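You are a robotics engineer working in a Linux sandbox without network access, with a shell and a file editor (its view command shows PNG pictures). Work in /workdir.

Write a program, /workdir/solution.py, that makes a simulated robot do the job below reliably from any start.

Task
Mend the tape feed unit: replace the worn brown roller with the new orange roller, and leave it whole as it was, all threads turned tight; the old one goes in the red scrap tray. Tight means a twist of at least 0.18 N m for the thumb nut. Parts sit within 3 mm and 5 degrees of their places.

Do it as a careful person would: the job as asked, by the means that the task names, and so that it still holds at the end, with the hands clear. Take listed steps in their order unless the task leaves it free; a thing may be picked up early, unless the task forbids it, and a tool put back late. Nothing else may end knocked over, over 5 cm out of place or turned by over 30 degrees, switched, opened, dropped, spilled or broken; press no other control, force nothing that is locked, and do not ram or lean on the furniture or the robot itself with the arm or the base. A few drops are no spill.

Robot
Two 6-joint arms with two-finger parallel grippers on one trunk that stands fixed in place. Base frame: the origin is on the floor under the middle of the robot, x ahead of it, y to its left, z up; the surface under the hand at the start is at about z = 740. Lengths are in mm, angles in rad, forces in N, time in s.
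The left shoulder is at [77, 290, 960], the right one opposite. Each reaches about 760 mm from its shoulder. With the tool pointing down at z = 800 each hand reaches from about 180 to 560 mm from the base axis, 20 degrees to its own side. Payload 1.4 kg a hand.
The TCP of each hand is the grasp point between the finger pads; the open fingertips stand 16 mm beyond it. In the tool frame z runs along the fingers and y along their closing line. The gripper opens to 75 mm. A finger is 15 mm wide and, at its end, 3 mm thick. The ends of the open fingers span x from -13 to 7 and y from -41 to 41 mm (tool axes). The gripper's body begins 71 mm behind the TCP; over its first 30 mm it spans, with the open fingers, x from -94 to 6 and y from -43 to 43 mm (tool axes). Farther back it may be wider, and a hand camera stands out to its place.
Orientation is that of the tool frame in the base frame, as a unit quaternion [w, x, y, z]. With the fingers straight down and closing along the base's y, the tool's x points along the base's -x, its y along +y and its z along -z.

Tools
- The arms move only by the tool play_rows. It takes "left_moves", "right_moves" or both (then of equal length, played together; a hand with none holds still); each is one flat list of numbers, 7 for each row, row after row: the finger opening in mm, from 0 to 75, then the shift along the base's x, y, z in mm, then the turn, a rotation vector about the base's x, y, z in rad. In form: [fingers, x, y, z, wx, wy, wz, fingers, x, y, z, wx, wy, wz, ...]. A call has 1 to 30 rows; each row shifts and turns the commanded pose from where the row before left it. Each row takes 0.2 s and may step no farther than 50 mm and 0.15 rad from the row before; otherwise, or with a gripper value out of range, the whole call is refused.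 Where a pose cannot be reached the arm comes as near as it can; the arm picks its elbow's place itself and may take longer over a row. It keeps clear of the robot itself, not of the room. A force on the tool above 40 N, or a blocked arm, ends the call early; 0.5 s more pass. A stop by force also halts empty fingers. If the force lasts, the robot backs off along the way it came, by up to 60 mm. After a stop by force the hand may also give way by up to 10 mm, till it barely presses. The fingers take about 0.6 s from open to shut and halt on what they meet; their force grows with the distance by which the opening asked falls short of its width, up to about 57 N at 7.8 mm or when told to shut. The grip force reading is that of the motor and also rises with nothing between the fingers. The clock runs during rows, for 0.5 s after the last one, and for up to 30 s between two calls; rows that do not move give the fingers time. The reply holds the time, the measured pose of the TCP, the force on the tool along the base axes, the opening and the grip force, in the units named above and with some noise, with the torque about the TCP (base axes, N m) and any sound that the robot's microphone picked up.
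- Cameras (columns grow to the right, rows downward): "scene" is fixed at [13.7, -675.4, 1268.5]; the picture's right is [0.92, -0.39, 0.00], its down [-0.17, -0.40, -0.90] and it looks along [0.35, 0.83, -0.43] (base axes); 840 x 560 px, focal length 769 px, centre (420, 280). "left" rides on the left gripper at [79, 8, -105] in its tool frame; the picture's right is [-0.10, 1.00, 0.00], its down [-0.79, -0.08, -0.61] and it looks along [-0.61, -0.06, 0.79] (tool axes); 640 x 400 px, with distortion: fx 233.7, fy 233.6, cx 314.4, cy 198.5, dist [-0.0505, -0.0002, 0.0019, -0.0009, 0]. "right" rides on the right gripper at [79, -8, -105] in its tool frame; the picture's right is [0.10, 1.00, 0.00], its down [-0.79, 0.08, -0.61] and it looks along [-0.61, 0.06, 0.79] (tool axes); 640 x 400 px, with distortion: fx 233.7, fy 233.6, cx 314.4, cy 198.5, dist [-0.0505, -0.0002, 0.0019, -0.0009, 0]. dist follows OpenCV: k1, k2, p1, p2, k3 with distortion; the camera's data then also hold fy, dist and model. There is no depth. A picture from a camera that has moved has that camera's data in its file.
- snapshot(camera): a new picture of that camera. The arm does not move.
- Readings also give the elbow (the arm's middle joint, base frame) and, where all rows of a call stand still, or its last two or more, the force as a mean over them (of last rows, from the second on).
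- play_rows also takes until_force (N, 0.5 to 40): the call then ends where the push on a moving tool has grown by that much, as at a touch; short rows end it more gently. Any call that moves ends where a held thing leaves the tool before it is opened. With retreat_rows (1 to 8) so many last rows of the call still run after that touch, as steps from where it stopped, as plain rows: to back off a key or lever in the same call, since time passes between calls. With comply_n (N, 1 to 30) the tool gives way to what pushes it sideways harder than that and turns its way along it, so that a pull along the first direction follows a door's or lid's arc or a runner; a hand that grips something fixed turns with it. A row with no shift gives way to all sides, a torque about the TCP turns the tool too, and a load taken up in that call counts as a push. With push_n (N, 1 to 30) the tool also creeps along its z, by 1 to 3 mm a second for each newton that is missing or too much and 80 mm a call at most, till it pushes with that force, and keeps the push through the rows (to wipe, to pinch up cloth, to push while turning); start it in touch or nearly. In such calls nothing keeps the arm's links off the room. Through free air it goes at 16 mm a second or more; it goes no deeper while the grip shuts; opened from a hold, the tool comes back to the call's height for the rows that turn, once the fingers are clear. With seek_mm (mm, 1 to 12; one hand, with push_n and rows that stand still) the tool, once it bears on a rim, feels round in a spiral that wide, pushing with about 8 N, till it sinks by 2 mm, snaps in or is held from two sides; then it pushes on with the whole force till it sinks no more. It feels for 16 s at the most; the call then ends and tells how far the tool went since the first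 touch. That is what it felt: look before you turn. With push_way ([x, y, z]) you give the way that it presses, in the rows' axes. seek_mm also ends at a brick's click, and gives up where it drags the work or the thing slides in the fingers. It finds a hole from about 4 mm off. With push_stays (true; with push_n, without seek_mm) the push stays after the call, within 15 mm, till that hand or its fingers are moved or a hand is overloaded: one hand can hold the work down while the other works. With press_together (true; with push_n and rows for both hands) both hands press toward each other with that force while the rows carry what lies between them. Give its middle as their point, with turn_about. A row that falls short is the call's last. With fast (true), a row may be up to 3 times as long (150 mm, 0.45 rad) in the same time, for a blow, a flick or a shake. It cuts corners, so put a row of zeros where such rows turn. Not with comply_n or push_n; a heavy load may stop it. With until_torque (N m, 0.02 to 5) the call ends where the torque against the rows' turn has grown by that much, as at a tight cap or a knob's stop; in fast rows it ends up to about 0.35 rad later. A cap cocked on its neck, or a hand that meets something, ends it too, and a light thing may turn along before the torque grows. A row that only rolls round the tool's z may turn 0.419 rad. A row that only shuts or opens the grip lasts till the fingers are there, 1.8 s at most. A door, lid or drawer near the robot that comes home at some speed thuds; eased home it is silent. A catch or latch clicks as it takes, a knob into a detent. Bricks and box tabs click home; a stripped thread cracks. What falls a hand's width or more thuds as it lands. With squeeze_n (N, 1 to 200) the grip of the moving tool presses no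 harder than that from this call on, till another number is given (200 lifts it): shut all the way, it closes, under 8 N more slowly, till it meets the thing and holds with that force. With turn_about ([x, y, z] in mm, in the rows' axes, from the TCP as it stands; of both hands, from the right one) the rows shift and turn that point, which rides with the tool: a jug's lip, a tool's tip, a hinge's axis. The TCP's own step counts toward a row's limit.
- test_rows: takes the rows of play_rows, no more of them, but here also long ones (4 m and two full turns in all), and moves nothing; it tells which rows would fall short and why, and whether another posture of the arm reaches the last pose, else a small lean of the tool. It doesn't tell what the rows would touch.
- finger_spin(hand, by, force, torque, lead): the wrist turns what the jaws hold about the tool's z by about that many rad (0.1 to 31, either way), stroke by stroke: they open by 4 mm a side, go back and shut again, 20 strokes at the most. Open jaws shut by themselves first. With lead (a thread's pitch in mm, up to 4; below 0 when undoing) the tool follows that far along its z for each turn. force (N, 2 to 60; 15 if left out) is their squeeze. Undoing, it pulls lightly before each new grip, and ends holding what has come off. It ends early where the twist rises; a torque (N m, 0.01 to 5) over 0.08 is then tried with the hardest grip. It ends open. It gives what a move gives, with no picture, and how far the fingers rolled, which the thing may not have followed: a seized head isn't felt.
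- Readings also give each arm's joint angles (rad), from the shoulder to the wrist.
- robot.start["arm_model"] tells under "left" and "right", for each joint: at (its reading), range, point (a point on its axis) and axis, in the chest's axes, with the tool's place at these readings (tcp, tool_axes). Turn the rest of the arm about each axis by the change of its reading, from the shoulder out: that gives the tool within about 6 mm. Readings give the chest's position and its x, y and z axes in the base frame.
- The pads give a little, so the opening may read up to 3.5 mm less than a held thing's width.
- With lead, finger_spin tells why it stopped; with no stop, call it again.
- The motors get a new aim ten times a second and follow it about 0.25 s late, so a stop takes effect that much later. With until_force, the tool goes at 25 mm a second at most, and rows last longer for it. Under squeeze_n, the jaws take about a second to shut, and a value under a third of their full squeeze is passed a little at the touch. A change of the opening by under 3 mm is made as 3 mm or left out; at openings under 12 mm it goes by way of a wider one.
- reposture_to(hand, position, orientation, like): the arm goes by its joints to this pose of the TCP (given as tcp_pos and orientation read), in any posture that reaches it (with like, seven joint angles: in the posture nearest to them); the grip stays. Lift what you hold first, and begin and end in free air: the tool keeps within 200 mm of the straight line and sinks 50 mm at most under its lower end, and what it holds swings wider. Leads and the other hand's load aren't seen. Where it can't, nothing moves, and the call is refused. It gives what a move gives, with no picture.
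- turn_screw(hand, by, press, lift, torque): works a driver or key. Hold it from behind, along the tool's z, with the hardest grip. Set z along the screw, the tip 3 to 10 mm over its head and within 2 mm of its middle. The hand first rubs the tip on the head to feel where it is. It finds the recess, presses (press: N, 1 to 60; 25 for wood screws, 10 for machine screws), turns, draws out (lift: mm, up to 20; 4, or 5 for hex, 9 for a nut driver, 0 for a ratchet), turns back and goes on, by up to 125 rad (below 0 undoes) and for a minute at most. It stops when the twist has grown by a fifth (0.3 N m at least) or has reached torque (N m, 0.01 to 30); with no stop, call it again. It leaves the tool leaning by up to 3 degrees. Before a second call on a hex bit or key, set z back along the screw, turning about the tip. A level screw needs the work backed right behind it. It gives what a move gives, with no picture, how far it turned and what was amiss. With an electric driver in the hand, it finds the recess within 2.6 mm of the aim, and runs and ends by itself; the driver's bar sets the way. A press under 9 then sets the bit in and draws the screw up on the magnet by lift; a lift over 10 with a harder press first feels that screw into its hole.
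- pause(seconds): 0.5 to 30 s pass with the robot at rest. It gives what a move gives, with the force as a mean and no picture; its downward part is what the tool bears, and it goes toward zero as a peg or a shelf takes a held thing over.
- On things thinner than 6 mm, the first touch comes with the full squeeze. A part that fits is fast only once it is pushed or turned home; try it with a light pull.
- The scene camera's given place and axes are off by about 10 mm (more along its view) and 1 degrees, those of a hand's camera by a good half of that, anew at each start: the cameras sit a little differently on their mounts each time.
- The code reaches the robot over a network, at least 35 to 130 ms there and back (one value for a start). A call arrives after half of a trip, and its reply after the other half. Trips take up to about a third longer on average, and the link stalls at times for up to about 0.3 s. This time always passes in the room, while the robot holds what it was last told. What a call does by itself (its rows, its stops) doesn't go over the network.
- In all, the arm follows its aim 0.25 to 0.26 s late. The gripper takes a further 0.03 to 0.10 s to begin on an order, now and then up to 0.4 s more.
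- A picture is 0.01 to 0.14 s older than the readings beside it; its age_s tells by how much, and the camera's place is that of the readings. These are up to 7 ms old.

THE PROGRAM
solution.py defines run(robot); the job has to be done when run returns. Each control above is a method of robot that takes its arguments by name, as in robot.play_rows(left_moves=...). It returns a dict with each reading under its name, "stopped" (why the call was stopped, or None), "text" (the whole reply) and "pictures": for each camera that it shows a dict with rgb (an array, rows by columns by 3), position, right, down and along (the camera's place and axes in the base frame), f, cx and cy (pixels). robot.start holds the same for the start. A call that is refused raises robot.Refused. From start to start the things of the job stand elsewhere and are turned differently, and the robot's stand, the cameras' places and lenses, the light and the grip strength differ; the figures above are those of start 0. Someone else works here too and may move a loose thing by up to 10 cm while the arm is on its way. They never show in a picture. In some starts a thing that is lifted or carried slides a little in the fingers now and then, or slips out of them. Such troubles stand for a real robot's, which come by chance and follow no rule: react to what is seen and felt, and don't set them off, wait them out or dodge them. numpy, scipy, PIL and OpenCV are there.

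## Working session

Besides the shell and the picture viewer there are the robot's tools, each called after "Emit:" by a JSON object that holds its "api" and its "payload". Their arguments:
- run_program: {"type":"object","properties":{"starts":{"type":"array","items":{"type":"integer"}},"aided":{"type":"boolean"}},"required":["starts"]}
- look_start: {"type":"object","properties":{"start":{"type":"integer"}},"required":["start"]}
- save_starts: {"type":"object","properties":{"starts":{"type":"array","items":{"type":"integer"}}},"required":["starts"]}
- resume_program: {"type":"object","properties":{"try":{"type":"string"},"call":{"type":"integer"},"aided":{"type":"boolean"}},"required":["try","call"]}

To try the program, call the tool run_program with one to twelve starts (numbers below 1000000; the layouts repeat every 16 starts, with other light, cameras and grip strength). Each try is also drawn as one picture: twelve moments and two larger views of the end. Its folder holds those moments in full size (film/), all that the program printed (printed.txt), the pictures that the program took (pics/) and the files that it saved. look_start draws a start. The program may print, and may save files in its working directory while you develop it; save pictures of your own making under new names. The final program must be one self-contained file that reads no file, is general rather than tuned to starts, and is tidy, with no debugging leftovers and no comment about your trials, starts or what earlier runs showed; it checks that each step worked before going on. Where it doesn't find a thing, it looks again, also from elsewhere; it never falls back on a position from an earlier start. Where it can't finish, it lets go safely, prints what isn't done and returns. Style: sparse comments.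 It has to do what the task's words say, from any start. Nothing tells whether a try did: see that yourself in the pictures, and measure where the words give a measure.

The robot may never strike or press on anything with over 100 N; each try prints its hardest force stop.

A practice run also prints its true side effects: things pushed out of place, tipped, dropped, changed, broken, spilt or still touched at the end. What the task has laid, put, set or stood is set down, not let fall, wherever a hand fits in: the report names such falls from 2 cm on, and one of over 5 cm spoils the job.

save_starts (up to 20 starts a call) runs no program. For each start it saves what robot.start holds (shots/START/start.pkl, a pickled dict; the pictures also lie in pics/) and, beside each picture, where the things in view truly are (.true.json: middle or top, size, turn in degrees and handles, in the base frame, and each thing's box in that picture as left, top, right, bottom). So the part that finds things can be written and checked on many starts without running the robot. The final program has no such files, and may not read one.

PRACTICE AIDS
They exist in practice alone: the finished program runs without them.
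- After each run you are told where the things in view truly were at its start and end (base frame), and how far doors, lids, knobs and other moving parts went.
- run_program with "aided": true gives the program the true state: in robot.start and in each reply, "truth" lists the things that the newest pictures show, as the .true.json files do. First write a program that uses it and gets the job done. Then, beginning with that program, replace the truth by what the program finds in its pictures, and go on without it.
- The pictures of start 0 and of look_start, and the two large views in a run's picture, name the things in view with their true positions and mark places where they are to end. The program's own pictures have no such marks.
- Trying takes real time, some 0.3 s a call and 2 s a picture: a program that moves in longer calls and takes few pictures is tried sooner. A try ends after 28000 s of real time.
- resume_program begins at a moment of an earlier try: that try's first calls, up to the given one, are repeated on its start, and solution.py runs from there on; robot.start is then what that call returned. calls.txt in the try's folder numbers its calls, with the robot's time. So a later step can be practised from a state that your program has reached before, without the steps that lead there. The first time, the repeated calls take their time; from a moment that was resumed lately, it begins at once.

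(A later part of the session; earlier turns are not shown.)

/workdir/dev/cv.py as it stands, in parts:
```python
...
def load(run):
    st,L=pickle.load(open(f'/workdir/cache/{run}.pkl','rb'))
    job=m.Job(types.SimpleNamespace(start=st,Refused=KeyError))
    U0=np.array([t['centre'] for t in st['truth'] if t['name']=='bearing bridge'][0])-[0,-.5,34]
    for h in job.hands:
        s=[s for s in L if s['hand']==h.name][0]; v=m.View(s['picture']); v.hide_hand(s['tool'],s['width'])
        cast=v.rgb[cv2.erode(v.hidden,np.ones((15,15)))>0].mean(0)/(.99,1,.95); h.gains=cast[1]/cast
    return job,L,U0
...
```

Emit:
{"api": "run_program", "payload": {"starts": [336,346,331], "aided": true}}

```text
start 336: the program ran to its end; ended at 669 s after 399 calls; force stops 0; side effects: none; picture: runs/065_start336/film.png
truly, at the start (base frame, mm): blue pinch roller middle [367.0, -53.0, 794.0], turned -90.0 degrees; orange roller middle [273.0, 4.0, 751.0], turned 21.0 degrees; bearing bridge middle [367.0, -37.0, 814.0], turned -90.0 degrees; thumb nut middle [367.0, 25.0, 826.0], turned -90.0 degrees; thumb nut middle [367.0, -99.0, 826.0], turned -90.0 degrees; worn brown roller middle [367.0, -20.0, 791.0], turned -90.0 degrees; red scrap tray inside top [417.0, 263.0, 744.0], turned -87.0 degrees; red scrap tray middle [417.0, 263.0, 757.0], turned -87.0 degrees; leaflet middle [566.0, -110.0, 873.0], turned -94.0 degrees
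truly, at the end (base frame, mm): blue pinch roller middle [367.0, -53.0, 794.0], turned -90.0 degrees; orange roller middle [367.0, -20.0, 791.0], turned 16.0 degrees; bearing bridge middle [367.0, -37.0, 814.0], turned -90.0 degrees; thumb nut middle [367.0, 25.0, 826.0], turned -177.0 degrees; thumb nut middle [367.0, -99.0, 826.0], turned 141.0 degrees; worn brown roller middle [418.0, 268.0, 755.0], turned -90.0 degrees; red scrap tray inside top [417.0, 263.0, 744.0], turned -87.0 degrees; red scrap tray middle [417.0, 263.0, 757.0], turned -87.0 degrees; leaflet middle [566.0, -110.0, 873.0], turned -94.0 degrees
Trying again: the bridge does not show from close by.
Trying again: the thumb nut slipped out of the fingers.

start 346: the program ran to its end; ended at 537 s after 319 calls; force stops 0; side effects: none; picture: runs/065_start346/film.png
truly, at the start (base frame, mm): blue pinch roller middle [417.0, -53.0, 794.0], turned -90.0 degrees; orange roller middle [362.0, -219.0, 751.0], turned -71.0 degrees; bearing bridge middle [417.0, -37.0, 814.0], turned -90.0 degrees; thumb nut middle [417.0, 25.0, 826.0], turned -90.0 degrees; thumb nut middle [417.0, -99.0, 826.0], turned -90.0 degrees; worn brown roller middle [417.0, -20.0, 791.0], turned -90.0 degrees; red scrap tray inside top [467.0, 263.0, 744.0], turned -87.0 degrees; red scrap tray middle [467.0, 263.0, 757.0], turned -87.0 degrees; leaflet middle [616.0, -80.0, 873.0], turned -93.0 degrees
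truly, at the end (base frame, mm): blue pinch roller middle [417.0, -53.0, 794.0], turned -90.0 degrees; orange roller middle [417.0, -20.0, 791.0], turned 18.0 degrees; bearing bridge middle [417.0, -37.0, 814.0], turned -90.0 degrees; thumb nut middle [417.0, 25.0, 826.0], turned 82.0 degrees; thumb nut middle [417.0, -99.0, 826.0], turned -29.0 degrees; worn brown roller middle [465.0, 266.0, 755.0], turned -89.0 degrees; red scrap tray inside top [467.0, 263.0, 744.0], turned -87.0 degrees; red scrap tray middle [467.0, 263.0, 757.0], turned -87.0 degrees
Trying again: the thumb nut slipped out of the fingers.

start 331: the program ran to its end; ended at 523 s after 326 calls; force stops 0; side effects: none; picture: runs/065_start331/film.png
truly, at the start (base frame, mm): blue pinch roller middle [367.0, -53.0, 794.0], turned -90.0 degrees; orange roller middle [290.0, -173.0, 751.0], turned 109.0 degrees; bearing bridge middle [367.0, -37.0, 814.0], turned -90.0 degrees; thumb nut middle [367.0, 25.0, 826.0], turned -90.0 degrees; thumb nut middle [367.0, -99.0, 826.0], turned -90.0 degrees; worn brown roller middle [367.0, -20.0, 791.0], turned -90.0 degrees; red scrap tray inside top [417.0, 263.0, 744.0], turned -87.0 degrees; leaflet middle [542.0, -140.0, 873.0], turned -96.0 degrees; red scrap tray middle [417.0, 263.0, 757.0], turned -87.0 degrees
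truly, at the end (base frame, mm): blue pinch roller middle [367.0, -53.0, 794.0], turned -90.0 degrees; orange roller middle [367.0, -20.0, 791.0], turned 137.0 degrees; bearing bridge middle [367.0, -37.0, 814.0], turned -90.0 degrees; thumb nut middle [367.0, 25.0, 826.0], turned -89.0 degrees; thumb nut middle [367.0, -99.0, 826.0], turned -3.0 degrees; worn brown roller middle [419.0, 260.0, 755.0], turned -95.0 degrees; red scrap tray inside top [417.0, 263.0, 744.0], turned -87.0 degrees; red scrap tray middle [417.0, 263.0, 757.0], turned -87.0 degrees; leaflet middle [542.0, -140.0, 873.0], turned -96.0 degrees
Trying again: the thumb nut slipped out of the fingers.
```

```bash
cd /workdir && cp dev/main.py solution.py && for r in runs/065_*; do echo == $r; grep -n -B4 -A1 "^Trying" $r/details.txt | cut -c1-250; grep -n "above 40\|force" $r/details.txt | grep -v "pull" | cut -c1-300 | head -5; done
```

```text
== runs/065_start331
42-#38 82.4 r move<unscrew pad [376.6 -91.  865.8] yaw 140 F [-0.4  0.3 -2. ] tq -0.01 g 24.2  
43-#39 84.6 r move<travel pad [ 375.9 -193.3  866.1] yaw 90 F [4.1 1.6 0.3] tq -0.01 g 24.2  
44-#40 look park<take_off nut 1.00(0.99)/0.64 unit 0.78(0.68)/0.51 unit 0.82(0.77)/0.51 sighted True shift [ 3.8 -3.9  6.5] [ 4.2 -0.8 -3. ] grasp [ 0.3 -0.1  2.5] [ 0.1 -1.6 -0. ] load [  -0.9 -166.9   78.4] 1.4 err [ 0.  -2.6  3.4] tilt 1/1
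45-#41 87.6 r move<set_down pad [ 377.4 -193.9  767.1] yaw 90 F [-0.3  0.4  0. ] tq -0.05 g 0.0 stopped in row 7 (right hand): the held thing left the tool; the commanded pose is now the measured one 
46:Trying again: the thumb nut slipped out of the fingers.
47-#42 88.7 r release<recover pad [ 377.1 -194.4  767. ] yaw 90 F [0.4 0.4 0.6] tq 0.02 g 40.2  
== runs/065_start336
190-     spot bridge True [16] brid 1.00(0.96)/1.00 brid 1.00(0.95)/1.00 brid 1.00(0.95)/1.00 [-103.6 -104.7  -38.9] err [-1.6 -0.2  1.1] tilt 0/0
191-#171 280.3 r move<travel pad [ 262.4 -136.7  776.3] yaw 89 F [-1.1  0.   3.3] tq -0.04 g 39.8  
192-#172 look close_in<pick<fetch unit 0.82(0.76)/0.58 sighted True shift [-3.4  4.9 -1. ] [-3.4  1.9 -3.4]
193-     spot bridge False [18] brid 0.56(0.55)/0.68 brid 0.30(0.30)/0.90 brid 0.23(0.23)/0.83  
194:Trying again: the bridge does not show from close by.
195-#173 283.1 r move<recover pad [ 263.  -137.8  863.9] yaw 89 F [-0.1  0.4 -3.4] tq -0.02 g 39.8  
--
317-#282 460.3 l move<close_in pad [331.2 113.9 760.9] yaw 60 F [0.1 1.3 1.4] tq 0.01 g 41.0  
318-#283 461.5 l move<close_in pad [330.8 114.8 753.6] yaw 60 F [-0.6  0.4  1.7] tq 0.0 g 41.0  
319-#284 463.2 l shut<pick pad [331.  115.  753.6] yaw 60 F [-0.8 -0.6  2.2] tq 0.01 g 25.0  
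320-#285 465.0 l move<pick pad [331.1 116.3 861. ] yaw 60 F [ 0.8 -0.2 -2.5] tq 0.0 g 7.8 stopped in row 6 (left hand): the held thing left the tool; the commanded pose is now the measured one 
321:Trying again: the thumb nut slipped out of the fingers.
322-#286 465.9 l release<recover pad [331.3 115.8 861.2] yaw 60 F [ 0.2  0.5 -0.3] tq -0.01 g 39.8  
== runs/065_start346
47-#43 94.1 r move<travel pad [ 418.6 -101.2  862.2] yaw 139 F [-0.4 -0.7 -2.6] tq 0.01 g 24.1  
48-#44 95.9 r move<travel pad [ 297.9 -173.9  864.6] yaw 120 F [ 3.7  2.3 -0.7] tq 0.02 g 24.1  
49-#45 look park<take_off nut 1.00(0.98)/0.62 sighted False shift [2.3 1.  0. ] [-1.3  0.2 -0.6] grasp [ 4.2  0.  -3.6] [ 0.   0.5 -0. ] load [-118.  -142.3   74.4] 30.4 err [0.  2.3 0.4] tilt 1/2
50-#46 97.8 r move<set_down pad [ 297.  -167.   781.9] yaw 120 F [-1.1  1.   2.9] tq 0.0 g 0.0 stopped in row 6 (right hand): the held thing left the tool; the commanded pose is now the measured one 
51:Trying again: the thumb nut slipped out of the fingers.
52-#47 99.0 r release<recover pad [ 297.1 -167.2  781.8] yaw 120 F [0.6 0.5 0.1] tq 0.02 g 40.0  
```

```bash
cd /workdir && cmp dev/main.py solution.py && ls runs | wc -l && grep -l "slipped" runs/*/printed.txt | wc -l && cat runs/*/printed.txt | grep -h "slipped" | sort | uniq -c; echo; for f in $(grep -l "worn roller slipped" runs/*/printed.txt); do d=$(dirname $f); echo "== $d $(grep -c . $d/solution.py) $(grep -o 'drops\|shove' $d/solution.py | head -1)"; [ -f $d/details.txt ] && grep -B1 "worn roller slipped" $d/details.txt | grep "^#" | cut -c1-150; done
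```

```text
258
75
     69 Trying again: the bridge slipped out of the fingers.
     21 Trying again: the orange roller slipped out of the fingers.
     76 Trying again: the thumb nut slipped out of the fingers.
     19 Trying again: the worn roller slipped out of the fingers.

== runs/023_start64 3 drops
#126 229.1 l move<travel pad [415.8 269.9 866. ] yaw -90 F [-1.6  0.3 -0.6] tq 0.02 g 0.8  
== runs/023_start65 3 drops
#131 240.0 l move<travel pad [480.8 119.5 861.6] yaw -85 F [ 2.7 -0.4  0.5] tq -0.01 g 0.0  
#149 265.5 l move<travel pad [515.  178.6 860.9] yaw -15 F [-1.2  0.5 -1. ] tq -0.01 g 0.3  
== runs/023_start66 3 drops
#124 222.2 l move<travel pad [372.  179.4 863.6] yaw -84 F [-3.9  1.4 -0.1] tq 0.04 g 0.3  
== runs/023_start67 3 drops
#124 230.6 l move<set_down pad [417.1 192.  865.7] yaw -90 F [-1.9  0.8 -0.1] tq -0.01 g 0.9  
== runs/023_start69 3 drops
#126 216.4 l move<travel pad [389.3  53.2 862.8] yaw -90 F [0.4 0.3 0.6] tq 0.0 g 0.8  
#141 235.7 l move<travel pad [389.5  54.5 863.5] yaw 30 F [-0.7 -0.3 -0.4] tq 0.0 g 0.0  
#152 249.0 l move<pick pad [456.5 113.9 862.7] yaw -75 F [-2.9  2.1 -1.8] tq 0.02 g 16.1 stopped in row 6 (left hand): the held thing left the tool; t
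== runs/023_start71 3 drops
#130 225.8 l move<set_down pad [475.5 320.3 780.6] yaw -90 F [ 3.6  0.4 -0.2] tq 0.01 g 0.0  
== runs/023_start73 3 drops
#125 236.5 l move<set_down pad [415.5 259.3 831.8] yaw -90 F [-2.7  0.1  0.1] tq -0.03 g 0.0  
== runs/023_start76 3 drops
#158 266.2 l move<travel pad [397.2   2.2 864.1] yaw 15 F [-1.1 -0.1 -0.6] tq -0.04 g 0.0  
== runs/025_start65 3 drops
#136 246.6 l move<travel pad [478.9 117.2 861.4] yaw -85 F [-0.1  0.1 -0.3] tq 0.0 g 0.0  
#150 265.2 l move<travel pad [509.6 181.7 860.5] yaw -15 F [-1.4  0.3  0.7] tq -0.04 g 0.0  
== runs/025_start66 3 drops
#125 226.6 l move<travel pad [371.8 176.4 862. ] yaw -85 F [-0.7  0.8 -1. ] tq 0.01 g 1.0  
== runs/025_start67 3 drops
#119 225.0 l move<travel pad [402.  114.7 863.5] yaw -90 F [-1.8  1.1 -1.3] tq 0.0 g 0.0  
== runs/025_start77 3 drops
#126 209.8 r move<set_down pad [402.3  42.6 810.9] yaw 90 F [-2.5 -3.7 -1.5] tq 0.05 g 0.8  
#143 233.1 l move<set_down pad [509.1 195.2 863.4] yaw -45 F [-3.5  0.2 -0.3] tq 0.02 g 0.2  
== runs/025_start80 3 drops
#124 217.9 l move<travel pad [375.7  50.2 863.5] yaw -90 F [0.3 0.4 0.3] tq -0.01 g 0.2  
#164 276.7 l move<set_down pad [413.1 274.7 864.5] yaw -90 F [-0.9 -0.4  0. ] tq 0.0 g 0.7  
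```

```bash
cd /workdir && cat dev/drops.py | head -70
```

```text
"""Dev only: lets held parts fall at random moments, to practise the recovery."""
import numpy as np
def make(chance,most=5):
    def patch(m,rec):
        seed=int(abs(sum(rec.start['left_tcp_pos'])*1e3+sum(rec.start['right_tcp_pos'])*7e4)); rng=np.random.default_rng(seed)
        play=m.Hand.play; st=dict(left=None,count=0,was={})
        def p(h,steps,**o):
            if not h.holding:
                st['was'][h.name]=False; return play(h,steps,**o)
            if not st['was'].get(h.name):
                st['was'][h.name]=True
                c=chance.get(h.part.name,0)
                st['left']=(int(rng.integers(3,16)) if rng.random()<.7 else int(rng.integers(16,60))) if rng.random()<c and st['count']<most else None
            if st['left'] is None or o: return play(h,steps,**o)
            if st['left']>len(steps): st['left']-=len(steps); return play(h,steps,**o)
            k=st['left']; st['left']=None; st['count']+=1
            if play(h,steps[:k]): return True
            print(f'Trying FORCED DROP of {h.part.name} at {(m.inv(rec.job.unit.pose)@h.load_pose())[:3,3].round()} #{rec.n}')
            h.holding=False; play(h,[(h.width+7,None)]); h.holding=True
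            return play(h,[(0,None)])
        m.Hand.play=p
    return patch
```

```bash
cd /workdir && n=0; for d in runs/*/; do if ! grep -q "drops\|probe" $d/solution.py 2>/dev/null && [ $(wc -l < $d/calls.txt 2>/dev/null || echo 0) -gt 250 ]; then n=$((n+1)); grep -h "slipped" $d/printed.txt; fi; done | sort | uniq -c; n=0; for d in runs/*/; do if ! grep -q "drops\|probe" $d/solution.py 2>/dev/null && [ $(wc -l < $d/calls.txt 2>/dev/null || echo 0) -gt 250 ]; then n=$((n+1)); fi; done; echo runs $n; for d in runs/*/; do if ! grep -q "drops\|probe" $d/solution.py 2>/dev/null; then grep -l "roller slipped" $d/printed.txt; fi; done
```

```text
     12 Trying again: the bridge slipped out of the fingers.
     19 Trying again: the thumb nut slipped out of the fingers.
runs 124
```

```bash
cd /workdir && cmp solution.py runs/064_start347/solution.py && echo "identical to the tested file"
```

```text
identical to the tested file
```

Emit:
{"api": "run_program", "payload": {"starts": [348,349,350,351,352,353,354,355,356,357,358,359], "aided": false}}

```text
start 348: the program ran to its end; ended at 688 s after 453 calls; force stops 0; side effects: none; picture: runs/066_start348/film.png
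truly, at the start (base frame, mm): blue pinch roller middle [467.0, -153.0, 794.0], turned -90.0 degrees; orange roller middle [453.0, -289.0, 751.0], turned 117.0 degrees; bearing bridge middle [467.0, -137.0, 814.0], turned -90.0 degrees; thumb nut middle [467.0, -75.0, 826.0], turned -90.0 degrees; thumb nut middle [467.0, -199.0, 826.0], turned -90.0 degrees; worn brown roller middle [467.0, -120.0, 791.0], turned -90.0 degrees; red scrap tray inside top [517.0, 163.0, 744.0], turned -87.0 degrees; leaflet middle [641.0, -170.0, 873.0], turned -84.0 degrees; red scrap tray middle [517.0, 163.0, 757.0], turned -87.0 degrees
truly, at the end (base frame, mm): blue pinch roller middle [467.0, -153.0, 794.0], turned -90.0 degrees; orange roller middle [467.0, -120.0, 791.0], turned -98.0 degrees; bearing bridge middle [467.0, -137.0, 814.0], turned -90.0 degrees; thumb nut middle [467.0, -75.0, 826.0], turned -22.0 degrees; thumb nut middle [467.0, -199.0, 826.0], turned -50.0 degrees; worn brown roller middle [517.0, 164.0, 755.0], turned -89.0 degrees; red scrap tray inside top [517.0, 163.0, 744.0], turned -87.0 degrees; red scrap tray middle [517.0, 163.0, 757.0], turned -87.0 degrees; leaflet middle [641.0, -170.0, 873.0], turned -84.0 degrees
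Trying again: the left camera does not find the unit.
Done: find the unit, the new roller and the tray.
Done: take the first thumb nut off.
Done: take the second thumb nut off.
Done: take the bridge off.
Done: tell which roller is the worn one.
Done: put the worn roller in the scrap tray.
Done: put the orange roller on.
Trying again: the bridge has slid in the fingers.
Trying again: the bridge has slid in the fingers.
Done: put the bridge back.
Done: screw the first thumb nut tight.
Done: screw the second thumb nut tight.

start 349: the program ran to its end; ended at 674 s after 436 calls; force stops 0; side effects: none; picture: runs/066_start349/film.png
truly, at the start (base frame, mm): blue pinch roller middle [467.0, -103.0, 794.0], turned -90.0 degrees; orange roller middle [427.0, -425.0, 751.0], turned -115.0 degrees; bearing bridge middle [467.0, -87.0, 814.0], turned -90.0 degrees; thumb nut middle [467.0, -25.0, 826.0], turned -90.0 degrees; thumb nut middle [467.0, -149.0, 826.0], turned -90.0 degrees; worn brown roller middle [467.0, -70.0, 791.0], turned -90.0 degrees; red scrap tray inside top [517.0, 213.0, 744.0], turned -87.0 degrees; red scrap tray middle [517.0, 213.0, 757.0], turned -87.0 degrees
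truly, at the end (base frame, mm): blue pinch roller middle [467.0, -103.0, 794.0], turned -90.0 degrees; orange roller middle [467.0, -70.0, 791.0], turned -25.0 degrees; bearing bridge middle [467.0, -87.0, 814.0], turned -90.0 degrees; thumb nut middle [467.0, -25.0, 826.0], turned -60.0 degrees; thumb nut middle [467.0, -149.0, 826.0], turned -14.0 degrees; worn brown roller middle [516.0, 211.0, 755.0], turned -95.0 degrees; red scrap tray inside top [517.0, 213.0, 744.0], turned -87.0 degrees; red scrap tray middle [517.0, 213.0, 757.0], turned -87.0 degrees
Done: find the unit, the new roller and the tray.
Done: take the first thumb nut off.
Done: take the second thumb nut off.
Done: take the bridge off.
Done: tell which roller is the worn one.
Done: put the worn roller in the scrap tray.
Done: put the orange roller on.
Done: put the bridge back.
Done: screw the first thumb nut tight.
Done: screw the second thumb nut tight.

start 350: the program ran to its end; ended at 600 s after 354 calls; force stops 0; side effects: none; picture: runs/066_start350/film.png
truly, at the start (base frame, mm): blue pinch roller middle [467.0, -3.0, 794.0], turned -90.0 degrees; orange roller middle [331.0, -33.0, 751.0], turned 159.0 degrees; bearing bridge middle [467.0, 13.0, 814.0], turned -90.0 degrees; thumb nut middle [467.0, 75.0, 826.0], turned -90.0 degrees; thumb nut middle [467.0, -49.0, 826.0], turned -90.0 degrees; worn brown roller middle [467.0, 30.0, 791.0], turned -90.0 degrees; red scrap tray inside top [517.0, 313.0, 744.0], turned -87.0 degrees; red scrap tray middle [517.0, 313.0, 757.0], turned -87.0 degrees; leaflet middle [680.0, -123.0, 873.0], turned -79.0 degrees
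truly, at the end (base frame, mm): blue pinch roller middle [467.0, -3.0, 794.0], turned -90.0 degrees; orange roller middle [467.0, 30.0, 791.0], turned 69.0 degrees; bearing bridge middle [467.0, 14.0, 814.0], turned -90.0 degrees; thumb nut middle [467.0, 75.0, 826.0], turned -88.0 degrees; thumb nut middle [467.0, -49.0, 826.0], turned -32.0 degrees; worn brown roller middle [519.0, 320.0, 755.0], turned -76.0 degrees; red scrap tray inside top [517.0, 313.0, 744.0], turned -87.0 degrees; red scrap tray middle [517.0, 313.0, 757.0], turned -87.0 degrees
Done: find the unit, the new roller and the tray.
Done: take the first thumb nut off.
Done: take the second thumb nut off.
Done: take the bridge off.
Done: tell which roller is the worn one.
Done: put the worn roller in the scrap tray.
Done: put the orange roller on.
Done: put the bridge back.
Done: screw the first thumb nut tight.
Done: screw the second thumb nut tight.

start 351: the program ran to its end; ended at 591 s after 354 calls; force stops 0; side effects: none; picture: runs/066_start351/film.png
truly, at the start (base frame, mm): blue pinch roller middle [367.0, 47.0, 794.0], turned -90.0 degrees; orange roller middle [215.0, 18.0, 751.0], turned -36.0 degrees; bearing bridge middle [367.0, 63.0, 814.0], turned -90.0 degrees; thumb nut middle [367.0, 125.0, 826.0], turned -90.0 degrees; thumb nut middle [367.0, 1.0, 826.0], turned -90.0 degrees; worn brown roller middle [367.0, 80.0, 791.0], turned -90.0 degrees; red scrap tray inside top [417.0, 363.0, 744.0], turned -87.0 degrees; red scrap tray middle [417.0, 363.0, 757.0], turned -87.0 degrees; leaflet middle [656.0, 37.0, 873.0], turned -79.0 degrees
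truly, at the end (base frame, mm): blue pinch roller middle [367.0, 47.0, 794.0], turned -90.0 degrees; orange roller middle [367.0, 80.0, 791.0], turned -50.0 degrees; bearing bridge middle [367.0, 64.0, 814.0], turned -90.0 degrees; thumb nut middle [367.0, 125.0, 826.0], turned -89.0 degrees; thumb nut middle [367.0, 1.0, 826.0], turned -25.0 degrees; worn brown roller middle [411.0, 373.0, 755.0], turned -75.0 degrees; red scrap tray inside top [417.0, 363.0, 744.0], turned -87.0 degrees; red scrap tray middle [417.0, 363.0, 757.0], turned -87.0 degrees
Done: find the unit, the new roller and the tray.
Done: take the first thumb nut off.
Done: take the second thumb nut off.
Done: take the bridge off.
Done: tell which roller is the worn one.
Done: put the worn roller in the scrap tray.
Done: put the orange roller on.
Done: put the bridge back.
Done: screw the first thumb nut tight.
Done: screw the second thumb nut tight.

start 352: the program ran to its end; ended at 592 s after 363 calls; force stops 0; side effects: none; picture: runs/066_start352/film.png
truly, at the start (base frame, mm): blue pinch roller middle [367.0, -53.0, 794.0], turned -90.0 degrees; orange roller middle [273.0, 4.0, 751.0], turned 21.0 degrees; bearing bridge middle [367.0, -37.0, 814.0], turned -90.0 degrees; thumb nut middle [367.0, 25.0, 826.0], turned -90.0 degrees; thumb nut middle [367.0, -99.0, 826.0], turned -90.0 degrees; worn brown roller middle [367.0, -20.0, 791.0], turned -90.0 degrees; red scrap tray inside top [417.0, 263.0, 744.0], turned -87.0 degrees; red scrap tray middle [417.0, 263.0, 757.0], turned -87.0 degrees; leaflet middle [566.0, -110.0, 873.0], turned -94.0 degrees
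truly, at the end (base frame, mm): blue pinch roller middle [367.0, -53.0, 794.0], turned -90.0 degrees; orange roller middle [367.0, -20.0, 791.0], turned 9.0 degrees; bearing bridge middle [367.0, -37.0, 814.0], turned -90.0 degrees; thumb nut middle [367.0, 25.0, 826.0], turned -92.0 degrees; thumb nut middle [367.0, -99.0, 826.0], turned -143.0 degrees; worn brown roller middle [419.0, 267.0, 755.0], turned -90.0 degrees; red scrap tray inside top [417.0, 263.0, 744.0], turned -87.0 degrees; red scrap tray middle [417.0, 263.0, 757.0], turned -87.0 degrees; leaflet middle [566.0, -110.0, 873.0], turned -94.0 degrees
Done: find the unit, the new roller and the tray.
Done: take the first thumb nut off.
Done: take the second thumb nut off.
Done: take the bridge off.
Done: tell which roller is the worn one.
Done: put the worn roller in the scrap tray.
Done: put the orange roller on.
Trying again: the bridge does not show from close by.
Done: put the bridge back.
Done: screw the first thumb nut tight.
Done: screw the second thumb nut tight.

start 353: the program ran to its end; ended at 577 s after 349 calls; force stops 0; side effects: none; picture: runs/066_start353/film.png
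truly, at the start (base frame, mm): blue pinch roller middle [467.0, -3.0, 794.0], turned -90.0 degrees; orange roller middle [363.0, -53.0, 751.0], turned -35.0 degrees; bearing bridge middle [467.0, 13.0, 814.0], turned -90.0 degrees; thumb nut middle [467.0, 75.0, 826.0], turned -90.0 degrees; thumb nut middle [467.0, -49.0, 826.0], turned -90.0 degrees; worn brown roller middle [467.0, 30.0, 791.0], turned -90.0 degrees; red scrap tray inside top [517.0, 313.0, 744.0], turned -87.0 degrees; red scrap tray middle [517.0, 313.0, 757.0], turned -87.0 degrees; leaflet middle [709.0, 56.0, 873.0], turned -89.0 degrees
truly, at the end (base frame, mm): blue pinch roller middle [467.0, -3.0, 794.0], turned -90.0 degrees; orange roller middle [467.0, 30.0, 791.0], turned -124.0 degrees; bearing bridge middle [467.0, 13.0, 814.0], turned -90.0 degrees; thumb nut middle [467.0, 75.0, 826.0], turned 79.0 degrees; thumb nut middle [467.0, -49.0, 826.0], turned -84.0 degrees; worn brown roller middle [516.0, 315.0, 755.0], turned -75.0 degrees; red scrap tray inside top [517.0, 313.0, 744.0], turned -87.0 degrees; red scrap tray middle [517.0, 313.0, 757.0], turned -87.0 degrees
Done: find the unit, the new roller and the tray.
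Done: take the first thumb nut off.
Done: take the second thumb nut off.
Done: take the bridge off.
Done: tell which roller is the worn one.
Done: put the worn roller in the scrap tray.
Done: put the orange roller on.
Done: put the bridge back.
Done: screw the first thumb nut tight.
Done: screw the second thumb nut tight.

start 354: the program ran to its end; ended at 577 s after 362 calls; force stops 0; side effects: none; picture: runs/066_start354/film.png
truly, at the start (base frame, mm): blue pinch roller middle [367.0, 47.0, 794.0], turned -90.0 degrees; orange roller middle [226.0, 15.0, 751.0], turned 153.0 degrees; bearing bridge middle [367.0, 63.0, 814.0], turned -90.0 degrees; thumb nut middle [367.0, 125.0, 826.0], turned -90.0 degrees; thumb nut middle [367.0, 1.0, 826.0], turned -90.0 degrees; worn brown roller middle [367.0, 80.0, 791.0], turned -90.0 degrees; red scrap tray inside top [417.0, 363.0, 744.0], turned -87.0 degrees; red scrap tray middle [417.0, 363.0, 757.0], turned -87.0 degrees; leaflet middle [660.0, -12.0, 873.0], turned -86.0 degrees
truly, at the end (base frame, mm): blue pinch roller middle [367.0, 47.0, 794.0], turned -90.0 degrees; orange roller middle [367.0, 80.0, 791.0], turned 138.0 degrees; bearing bridge middle [367.0, 63.0, 814.0], turned -90.0 degrees; thumb nut middle [367.0, 125.0, 826.0], turned 74.0 degrees; thumb nut middle [367.0, 1.0, 826.0], turned -4.0 degrees; worn brown roller middle [420.0, 364.0, 755.0], turned -75.0 degrees; red scrap tray inside top [417.0, 363.0, 744.0], turned -87.0 degrees; red scrap tray middle [417.0, 363.0, 757.0], turned -87.0 degrees
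Done: find the unit, the new roller and the tray.
Done: take the first thumb nut off.
Done: take the second thumb nut off.
Done: take the bridge off.
Done: tell which roller is the worn one.
Done: put the worn roller in the scrap tray.
Done: put the orange roller on.
Done: put the bridge back.
Done: screw the first thumb nut tight.
Done: screw the second thumb nut tight.

start 355: the program ran to its end; ended at 316 s after 154 calls; force stops 0; side effects: none; picture: runs/066_start355/film.png
truly, at the start (base frame, mm): blue pinch roller middle [367.0, -103.0, 794.0], turned -90.0 degrees; orange roller middle [237.0, -138.0, 751.0], turned 128.0 degrees; bearing bridge middle [367.0, -87.0, 814.0], turned -90.0 degrees; thumb nut middle [367.0, -25.0, 826.0], turned -90.0 degrees; thumb nut middle [367.0, -149.0, 826.0], turned -90.0 degrees; worn brown roller middle [367.0, -70.0, 791.0], turned -90.0 degrees; red scrap tray inside top [417.0, 213.0, 744.0], turned -87.0 degrees; red scrap tray middle [417.0, 213.0, 757.0], turned -87.0 degrees; leaflet middle [648.0, -213.0, 873.0], turned -97.0 degrees
truly, at the end (base frame, mm): blue pinch roller middle [367.0, -103.0, 794.0], turned -90.0 degrees; orange roller middle [178.0, -78.0, 751.0], turned 152.0 degrees; bearing bridge middle [263.0, 1.0, 744.0], turned -90.0 degrees; thumb nut middle [339.0, 60.0, 748.0], turned 114.0 degrees; thumb nut middle [335.0, -237.0, 748.0], turned 171.0 degrees; worn brown roller middle [420.0, 211.0, 755.0], turned -91.0 degrees; red scrap tray inside top [417.0, 213.0, 744.0], turned -87.0 degrees; red scrap tray middle [417.0, 213.0, 757.0], turned -87.0 degrees; leaflet middle [648.0, -213.0, 873.0], turned -97.0 degrees
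Done: find the unit, the new roller and the tray.
Done: take the first thumb nut off.
Done: take the second thumb nut off.
Done: take the bridge off.
Done: tell which roller is the worn one.
Done: put the worn roller in the scrap tray.
Trying again: no hand gets at the orange roller.
Trying again: no hand gets at the orange roller.
Trying again: no hand gets at the orange roller.
Trying again: no hand gets at the orange roller.
Trying again: no hand gets at the orange roller.
Trying again: no hand gets at the orange roller.
Trying again: no hand gets at the orange roller.
Trying again: no hand gets at the orange roller.
Stopped, because too many setbacks. Not done: put the orange roller on; put the bridge back; screw the first thumb nut tight; screw the second thumb nut tight.

start 356: the program ran to its end; ended at 544 s after 332 calls; force stops 0; side effects: none; picture: runs/066_start356/film.png
truly, at the start (base frame, mm): blue pinch roller middle [367.0, -3.0, 794.0], turned -90.0 degrees; orange roller middle [284.0, -73.0, 751.0], turned -79.0 degrees; bearing bridge middle [367.0, 13.0, 814.0], turned -90.0 degrees; thumb nut middle [367.0, 75.0, 826.0], turned -90.0 degrees; thumb nut middle [367.0, -49.0, 826.0], turned -90.0 degrees; worn brown roller middle [367.0, 30.0, 791.0], turned -90.0 degrees; red scrap tray inside top [417.0, 313.0, 744.0], turned -87.0 degrees; red scrap tray middle [417.0, 313.0, 757.0], turned -87.0 degrees; leaflet middle [658.0, 129.0, 873.0], turned -88.0 degrees
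truly, at the end (base frame, mm): blue pinch roller middle [367.0, -3.0, 794.0], turned -90.0 degrees; orange roller middle [367.0, 30.0, 791.0], turned -18.0 degrees; bearing bridge middle [367.0, 13.0, 814.0], turned -90.0 degrees; thumb nut middle [367.0, 75.0, 826.0], turned -43.0 degrees; thumb nut middle [367.0, -49.0, 826.0], turned -26.0 degrees; worn brown roller middle [426.0, 310.0, 755.0], turned -90.0 degrees; red scrap tray inside top [422.0, 313.0, 744.0], turned -87.0 degrees; red scrap tray middle [422.0, 313.0, 757.0], turned -87.0 degrees
Done: find the unit, the new roller and the tray.
Done: take the first thumb nut off.
Done: take the second thumb nut off.
Trying again: the bridge slipped out of the fingers.
Done: take the bridge off.
Done: tell which roller is the worn one.
Done: put the worn roller in the scrap tray.
Done: put the orange roller on.
Done: put the bridge back.
Done: screw the first thumb nut tight.
Done: screw the second thumb nut tight.

start 357: the program ran to its end; ended at 615 s after 372 calls; force stops 0; side effects: none; picture: runs/066_start357/film.png
truly, at the start (base frame, mm): blue pinch roller middle [367.0, -103.0, 794.0], turned -90.0 degrees; orange roller middle [273.0, -149.0, 751.0], turned 33.0 degrees; bearing bridge middle [367.0, -87.0, 814.0], turned -90.0 degrees; thumb nut middle [367.0, -25.0, 826.0], turned -90.0 degrees; thumb nut middle [367.0, -149.0, 826.0], turned -90.0 degrees; worn brown roller middle [367.0, -70.0, 791.0], turned -90.0 degrees; red scrap tray inside top [417.0, 213.0, 744.0], turned -87.0 degrees; red scrap tray middle [417.0, 213.0, 757.0], turned -87.0 degrees; leaflet middle [684.0, -154.0, 873.0], turned -78.0 degrees
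truly, at the end (base frame, mm): blue pinch roller middle [367.0, -103.0, 794.0], turned -90.0 degrees; orange roller middle [367.0, -70.0, 791.0], turned 32.0 degrees; bearing bridge middle [367.0, -87.0, 814.0], turned -90.0 degrees; thumb nut middle [367.0, -25.0, 826.0], turned -81.0 degrees; thumb nut middle [367.0, -149.0, 826.0], turned -31.0 degrees; worn brown roller middle [413.0, 218.0, 755.0], turned -89.0 degrees; red scrap tray inside top [417.0, 213.0, 744.0], turned -87.0 degrees; red scrap tray middle [417.0, 213.0, 757.0], turned -87.0 degrees
Done: find the unit, the new roller and the tray.
Done: take the first thumb nut off.
Done: take the second thumb nut off.
Done: take the bridge off.
Done: tell which roller is the worn one.
Done: put the worn roller in the scrap tray.
Done: put the orange roller on.
Done: put the bridge back.
Done: screw the first thumb nut tight.
Trying again: the thumb nut does not show from close by.
Done: screw the second thumb nut tight.

start 358: the program ran to its end; ended at 592 s after 364 calls; force stops 0; side effects: none; picture: runs/066_start358/film.png
truly, at the start (base frame, mm): blue pinch roller middle [417.0, -53.0, 794.0], turned -90.0 degrees; orange roller middle [352.0, -196.0, 751.0], turned -86.0 degrees; bearing bridge middle [417.0, -37.0, 814.0], turned -90.0 degrees; thumb nut middle [417.0, 25.0, 826.0], turned -90.0 degrees; thumb nut middle [417.0, -99.0, 826.0], turned -90.0 degrees; worn brown roller middle [417.0, -20.0, 791.0], turned -90.0 degrees; red scrap tray inside top [467.0, 263.0, 744.0], turned -87.0 degrees; red scrap tray middle [467.0, 263.0, 757.0], turned -87.0 degrees
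truly, at the end (base frame, mm): blue pinch roller middle [417.0, -53.0, 794.0], turned -90.0 degrees; orange roller middle [417.0, -20.0, 791.0], turned 5.0 degrees; bearing bridge middle [417.0, -37.0, 814.0], turned -90.0 degrees; thumb nut middle [417.0, 25.0, 826.0], turned -86.0 degrees; thumb nut middle [417.0, -99.0, 826.0], turned 22.0 degrees; worn brown roller middle [474.0, 266.0, 755.0], turned -93.0 degrees; red scrap tray inside top [467.0, 263.0, 744.0], turned -87.0 degrees; red scrap tray middle [467.0, 263.0, 757.0], turned -87.0 degrees
Done: find the unit, the new roller and the tray.
Done: take the first thumb nut off.
Done: take the second thumb nut off.
Done: take the bridge off.
Done: tell which roller is the worn one.
Done: put the worn roller in the scrap tray.
Done: put the orange roller on.
Done: put the bridge back.
Trying again: the thumb nut has slid in the fingers.
Done: screw the first thumb nut tight.
Done: screw the second thumb nut tight.

start 359: the program ran to its end; ended at 530 s after 331 calls; force stops 0; side effects: none; picture: runs/066_start359/film.png
truly, at the start (base frame, mm): blue pinch roller middle [417.0, -3.0, 794.0], turned -90.0 degrees; orange roller middle [370.0, -294.0, 751.0], turned 101.0 degrees; bearing bridge middle [417.0, 13.0, 814.0], turned -90.0 degrees; thumb nut middle [417.0, 75.0, 826.0], turned -90.0 degrees; thumb nut middle [417.0, -49.0, 826.0], turned -90.0 degrees; worn brown roller middle [417.0, 30.0, 791.0], turned -90.0 degrees; red scrap tray inside top [467.0, 313.0, 744.0], turned -87.0 degrees; red scrap tray middle [467.0, 313.0, 757.0], turned -87.0 degrees; leaflet middle [687.0, -106.0, 873.0], turned -69.0 degrees
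truly, at the end (base frame, mm): blue pinch roller middle [417.0, -3.0, 794.0], turned -90.0 degrees; orange roller middle [417.0, 30.0, 791.0], turned -169.0 degrees; bearing bridge middle [417.0, 13.0, 814.0], turned -90.0 degrees; thumb nut middle [417.0, 75.0, 826.0], turned -85.0 degrees; thumb nut middle [417.0, -49.0, 826.0], turned -89.0 degrees; worn brown roller middle [471.0, 316.0, 755.0], turned -92.0 degrees; red scrap tray inside top [467.0, 313.0, 744.0], turned -87.0 degrees; red scrap tray middle [467.0, 313.0, 757.0], turned -87.0 degrees
Done: find the unit, the new roller and the tray.
Done: take the first thumb nut off.
Done: take the second thumb nut off.
Done: take the bridge off.
Done: tell which roller is the worn one.
Done: put the worn roller in the scrap tray.
Done: put the orange roller on.
Done: put the bridge back.
Done: screw the first thumb nut tight.
Done: screw the second thumb nut tight.
```

View /workdir/runs/066_start355/film.png

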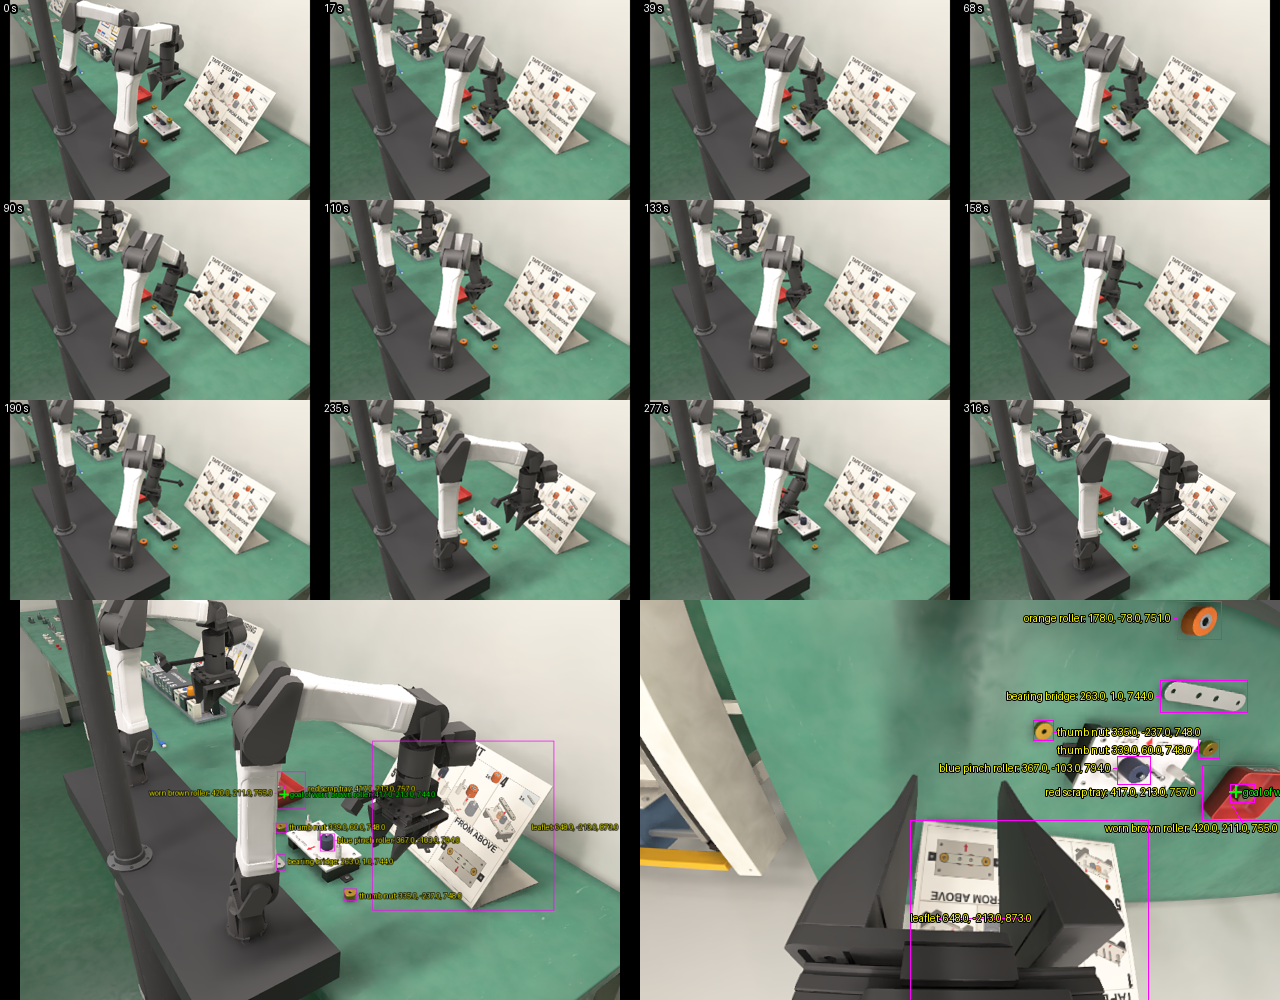

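```bash
cd /workdir && ls runs/066_start355/pics | tail -12 && ls runs/066_start355/film && tail -14 runs/066_start355/calls.txt && cat dev/probe_body.py | head -50 && cat dev/shove.py
```

```text
154_left.json
154_left.png
161_left.json
161_left.png
168_left.json
168_left.png
171_left.json
171_left.png
173_left.json
173_left.png
177_right.json
177_right.png
00_0s.png
01_17s.png
02_39s.png
03_68s.png
04_90s.png
05_110s.png
06_133s.png
07_158s.png
08_190s.png
09_235s.png
10_277s.png
11_316s.png
141 262.4 s play_rows
142 262.5 s snapshot
143 264.1 s play_rows
144 268.2 s play_rows
145 271.0 s play_rows
146 271.2 s snapshot
147 276.5 s play_rows
148 281.8 s play_rows
149 286.8 s play_rows
150 292.0 s play_rows
151 297.2 s play_rows
152 302.5 s play_rows
153 308.1 s play_rows
154 315.7 s play_rows
"""Dev only: where the robot's body stops the hand."""
import pickle, numpy as np, harness, re, time
def go(robot,N=6,show=True,seed=0):
    m=harness.module('/workdir/dev/main.py'); job=m.Job(robot); rng=np.random.default_rng(seed); out=[]
    for h in job.hands: h.travel(h.rest_pose,41)
    t0=time.time()
    for opening in (41,0):
      for h in job.hands:
        h.play([(opening,None)]*3); n=0
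        while n<N:
            y=h.side*rng.uniform(-200,450); z=rng.choice([746,750,775,800,865,865,900]); yaw=h.unwound(rng.uniform(-np.pi,np.pi))
            R=m.hand_pose(m.UP,yaw,np.radians(rng.choice([-45,-30,-15,-15,-15,0,15,35])))[:3,:3]
            if rng.random()<.4: R=m.turn(m.circle(rng.choice([.2,.35,.65]),0,n=8)[0][rng.integers(8)])@m.hand_pose(m.UP,yaw,0)[:3,:3]
            P=lambda x,z: m.pose(np.array([x,y,z])-R@m.PAD,R)
            mid=m.hand_pose(np.array([380,y,900]),yaw/2,0)
            if h.margin([P(x,z) for x in (340,280,220)]+[mid,P(340,900)]).min()<.05: continue
            xs=np.arange(330,149,-7.5); goals=[mid,P(340,900),P(340,z)]+[P(x,z) for x in xs]
            rows=[];a=h.aim
            for T in goals: rows+=[opening,*(T[:3,3]-a[:3,3]),*m.rotvec(T[:3,:3]@a[:3,:3].T)]; a=T
            try: r=robot.test_rows(**{h.name+'_moves':[round(float(v),5) for v in rows]})
            except robot.Refused as e: print('refused',e); n+=1; continue
            n+=1; out.append(dict(hand=h.name,opening=opening,goals=goals,text=r['text'],margin=h.margin(goals)))
            if show: print(h.name,round(y),z,round(np.degrees(yaw)),list(r.keys()),r['text'][:700])
    pickle.dump(out,open('body.pkl','wb')); print(len(out),time.time()-t0)
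"""Dev only: pushes a parked part toward the deck before it is fetched, unknown to the job."""
import numpy as np
def make(targets):
    def patch(m,rec):
        put=m.Job.put_on; done=[]
        seed=int(abs(rec.start['left_tcp_pos'][0]*10)+abs(rec.start['right_tcp_pos'][1]*10)); target=targets[seed%len(targets)]
        def put_on(s,part):
            if part is s.bridge and not done:
                done.append(1); old=part.pose.copy(); plan=m.Job.plan_nudge
                tr=[t for t in rec.start['truth'] if t['name']=='bearing bridge'][0]['centre']; off=tr[0]-s.unit.pose[0,3]
                slant=[0.]
                def p2(s,part):
                    f=part.footing(); way=np.array([-1.,0,0]); tip=f-27*way+2*m.UP; stroke=(14+f[0]+off-(target if slant[0] else 228))*way
                    starts=[m.pose(tip-m.TIP*R[:,2],R) for R in [m.turn([0,slant[0],0])@m.hand_pose(m.UP,y,0)[:3,:3] for y in (-np.pi/2,np.pi/2)]]
                    M=np.array([np.minimum(h.margin(starts,0),h.margin([m.pose(stroke)@P for P in starts],0))-.001*abs(h.side*150-f[1]) for h in s.hands])
                    return s.hands[M.max(1).argmax()],starts[M.max(0).argmax()],stroke
                m.Job.plan_nudge=p2
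                try: s.nudge(part); slant[0]=.45; s.nudge(part)
                finally: m.Job.plan_nudge=plan
                print('Trying: shoved to',target,(part.pose[:2,3]+[off,0]).round(),round(np.degrees(m.yaw_of(part.pose)))); part.pose=old
            return put(s,part)
        m.Job.put_on=put_on
    return patch
```

```bash
cd /workdir && ls runs/066_start355/pics | grep png | tail -12 | tr '\n' ' '; ls shots | tr '\n' ' '; python - <<'E'
import cv2, numpy as np, glob, json
fs=sorted(glob.glob('/workdir/runs/066_start355/pics/*.png'))[-4:]
ims=[cv2.imread(f) for f in fs]
for f in fs: 
    j=json.load(open(f[:-3]+'json')); print(f[-14:], j['position'], j['along'])
cv2.imwrite('/tmp/v355.png',np.vstack([np.hstack(ims[:2]),np.hstack(ims[2:])]))
E
cat dev/t75.py | head -40
```

```text
127_right.png 129_right.png 136_right.png 146_right.png 148_right.png 152_left.png 154_left.png 161_left.png 168_left.png 171_left.png 173_left.png 177_right.png 0 1 10 103 108 11 12 13 14 15 16 17 18 19 2 20 21 22 23 24 25 26 27 28 29 3 30 304 309 31 311 322 4 5 6 7 8 9 s/168_left.png [450.1, 314.8, 948.8] [-0.1886, -0.779, -0.598]
s/171_left.png [271.1, -19.6, 952.3] [-0.1928, -0.7856, -0.5879]
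s/173_left.png [271.8, -17.2, 872.4] [-0.1806, -0.7646, -0.6187]
/177_right.png [193.6, -101.0, 1005.3] [0.056, 0.0781, -0.9954]
import sys,glob,re
for f in sorted(glob.glob(f'/workdir/runs/{sys.argv[1]}_*/details.txt')):
    on=False; t=f[14:26]; by=''
    for l in open(f):
        if 'shoved' in l: on=True; t+=' '+l[8:].strip()+':'
        if 'Done: put the bridge' in l: on=False
        if not on: continue
        if ' look ' in l: by=l.split()[2].split('<')[0]; si='s' if 'sighted True' in l else ''
        g=re.search(r'spot bridge True .*\[([^\[\]]*)\] err \[(.*?)\]',l)
        if g:
            p=[float(v) for v in g[1].split()]; e=[float(v) for v in g[2].split()]
            t+=' %s%s(%.0f,%.0f e%.0f,%.0f)'%(by[0],si,367+p[0]-e[0],p[1]-e[1],e[0],e[1])
        if 'Trying again' in l: t+=' !'+l[14:40]
        if ' shut<' in l: t+=' SHUT'
    print(t)
```

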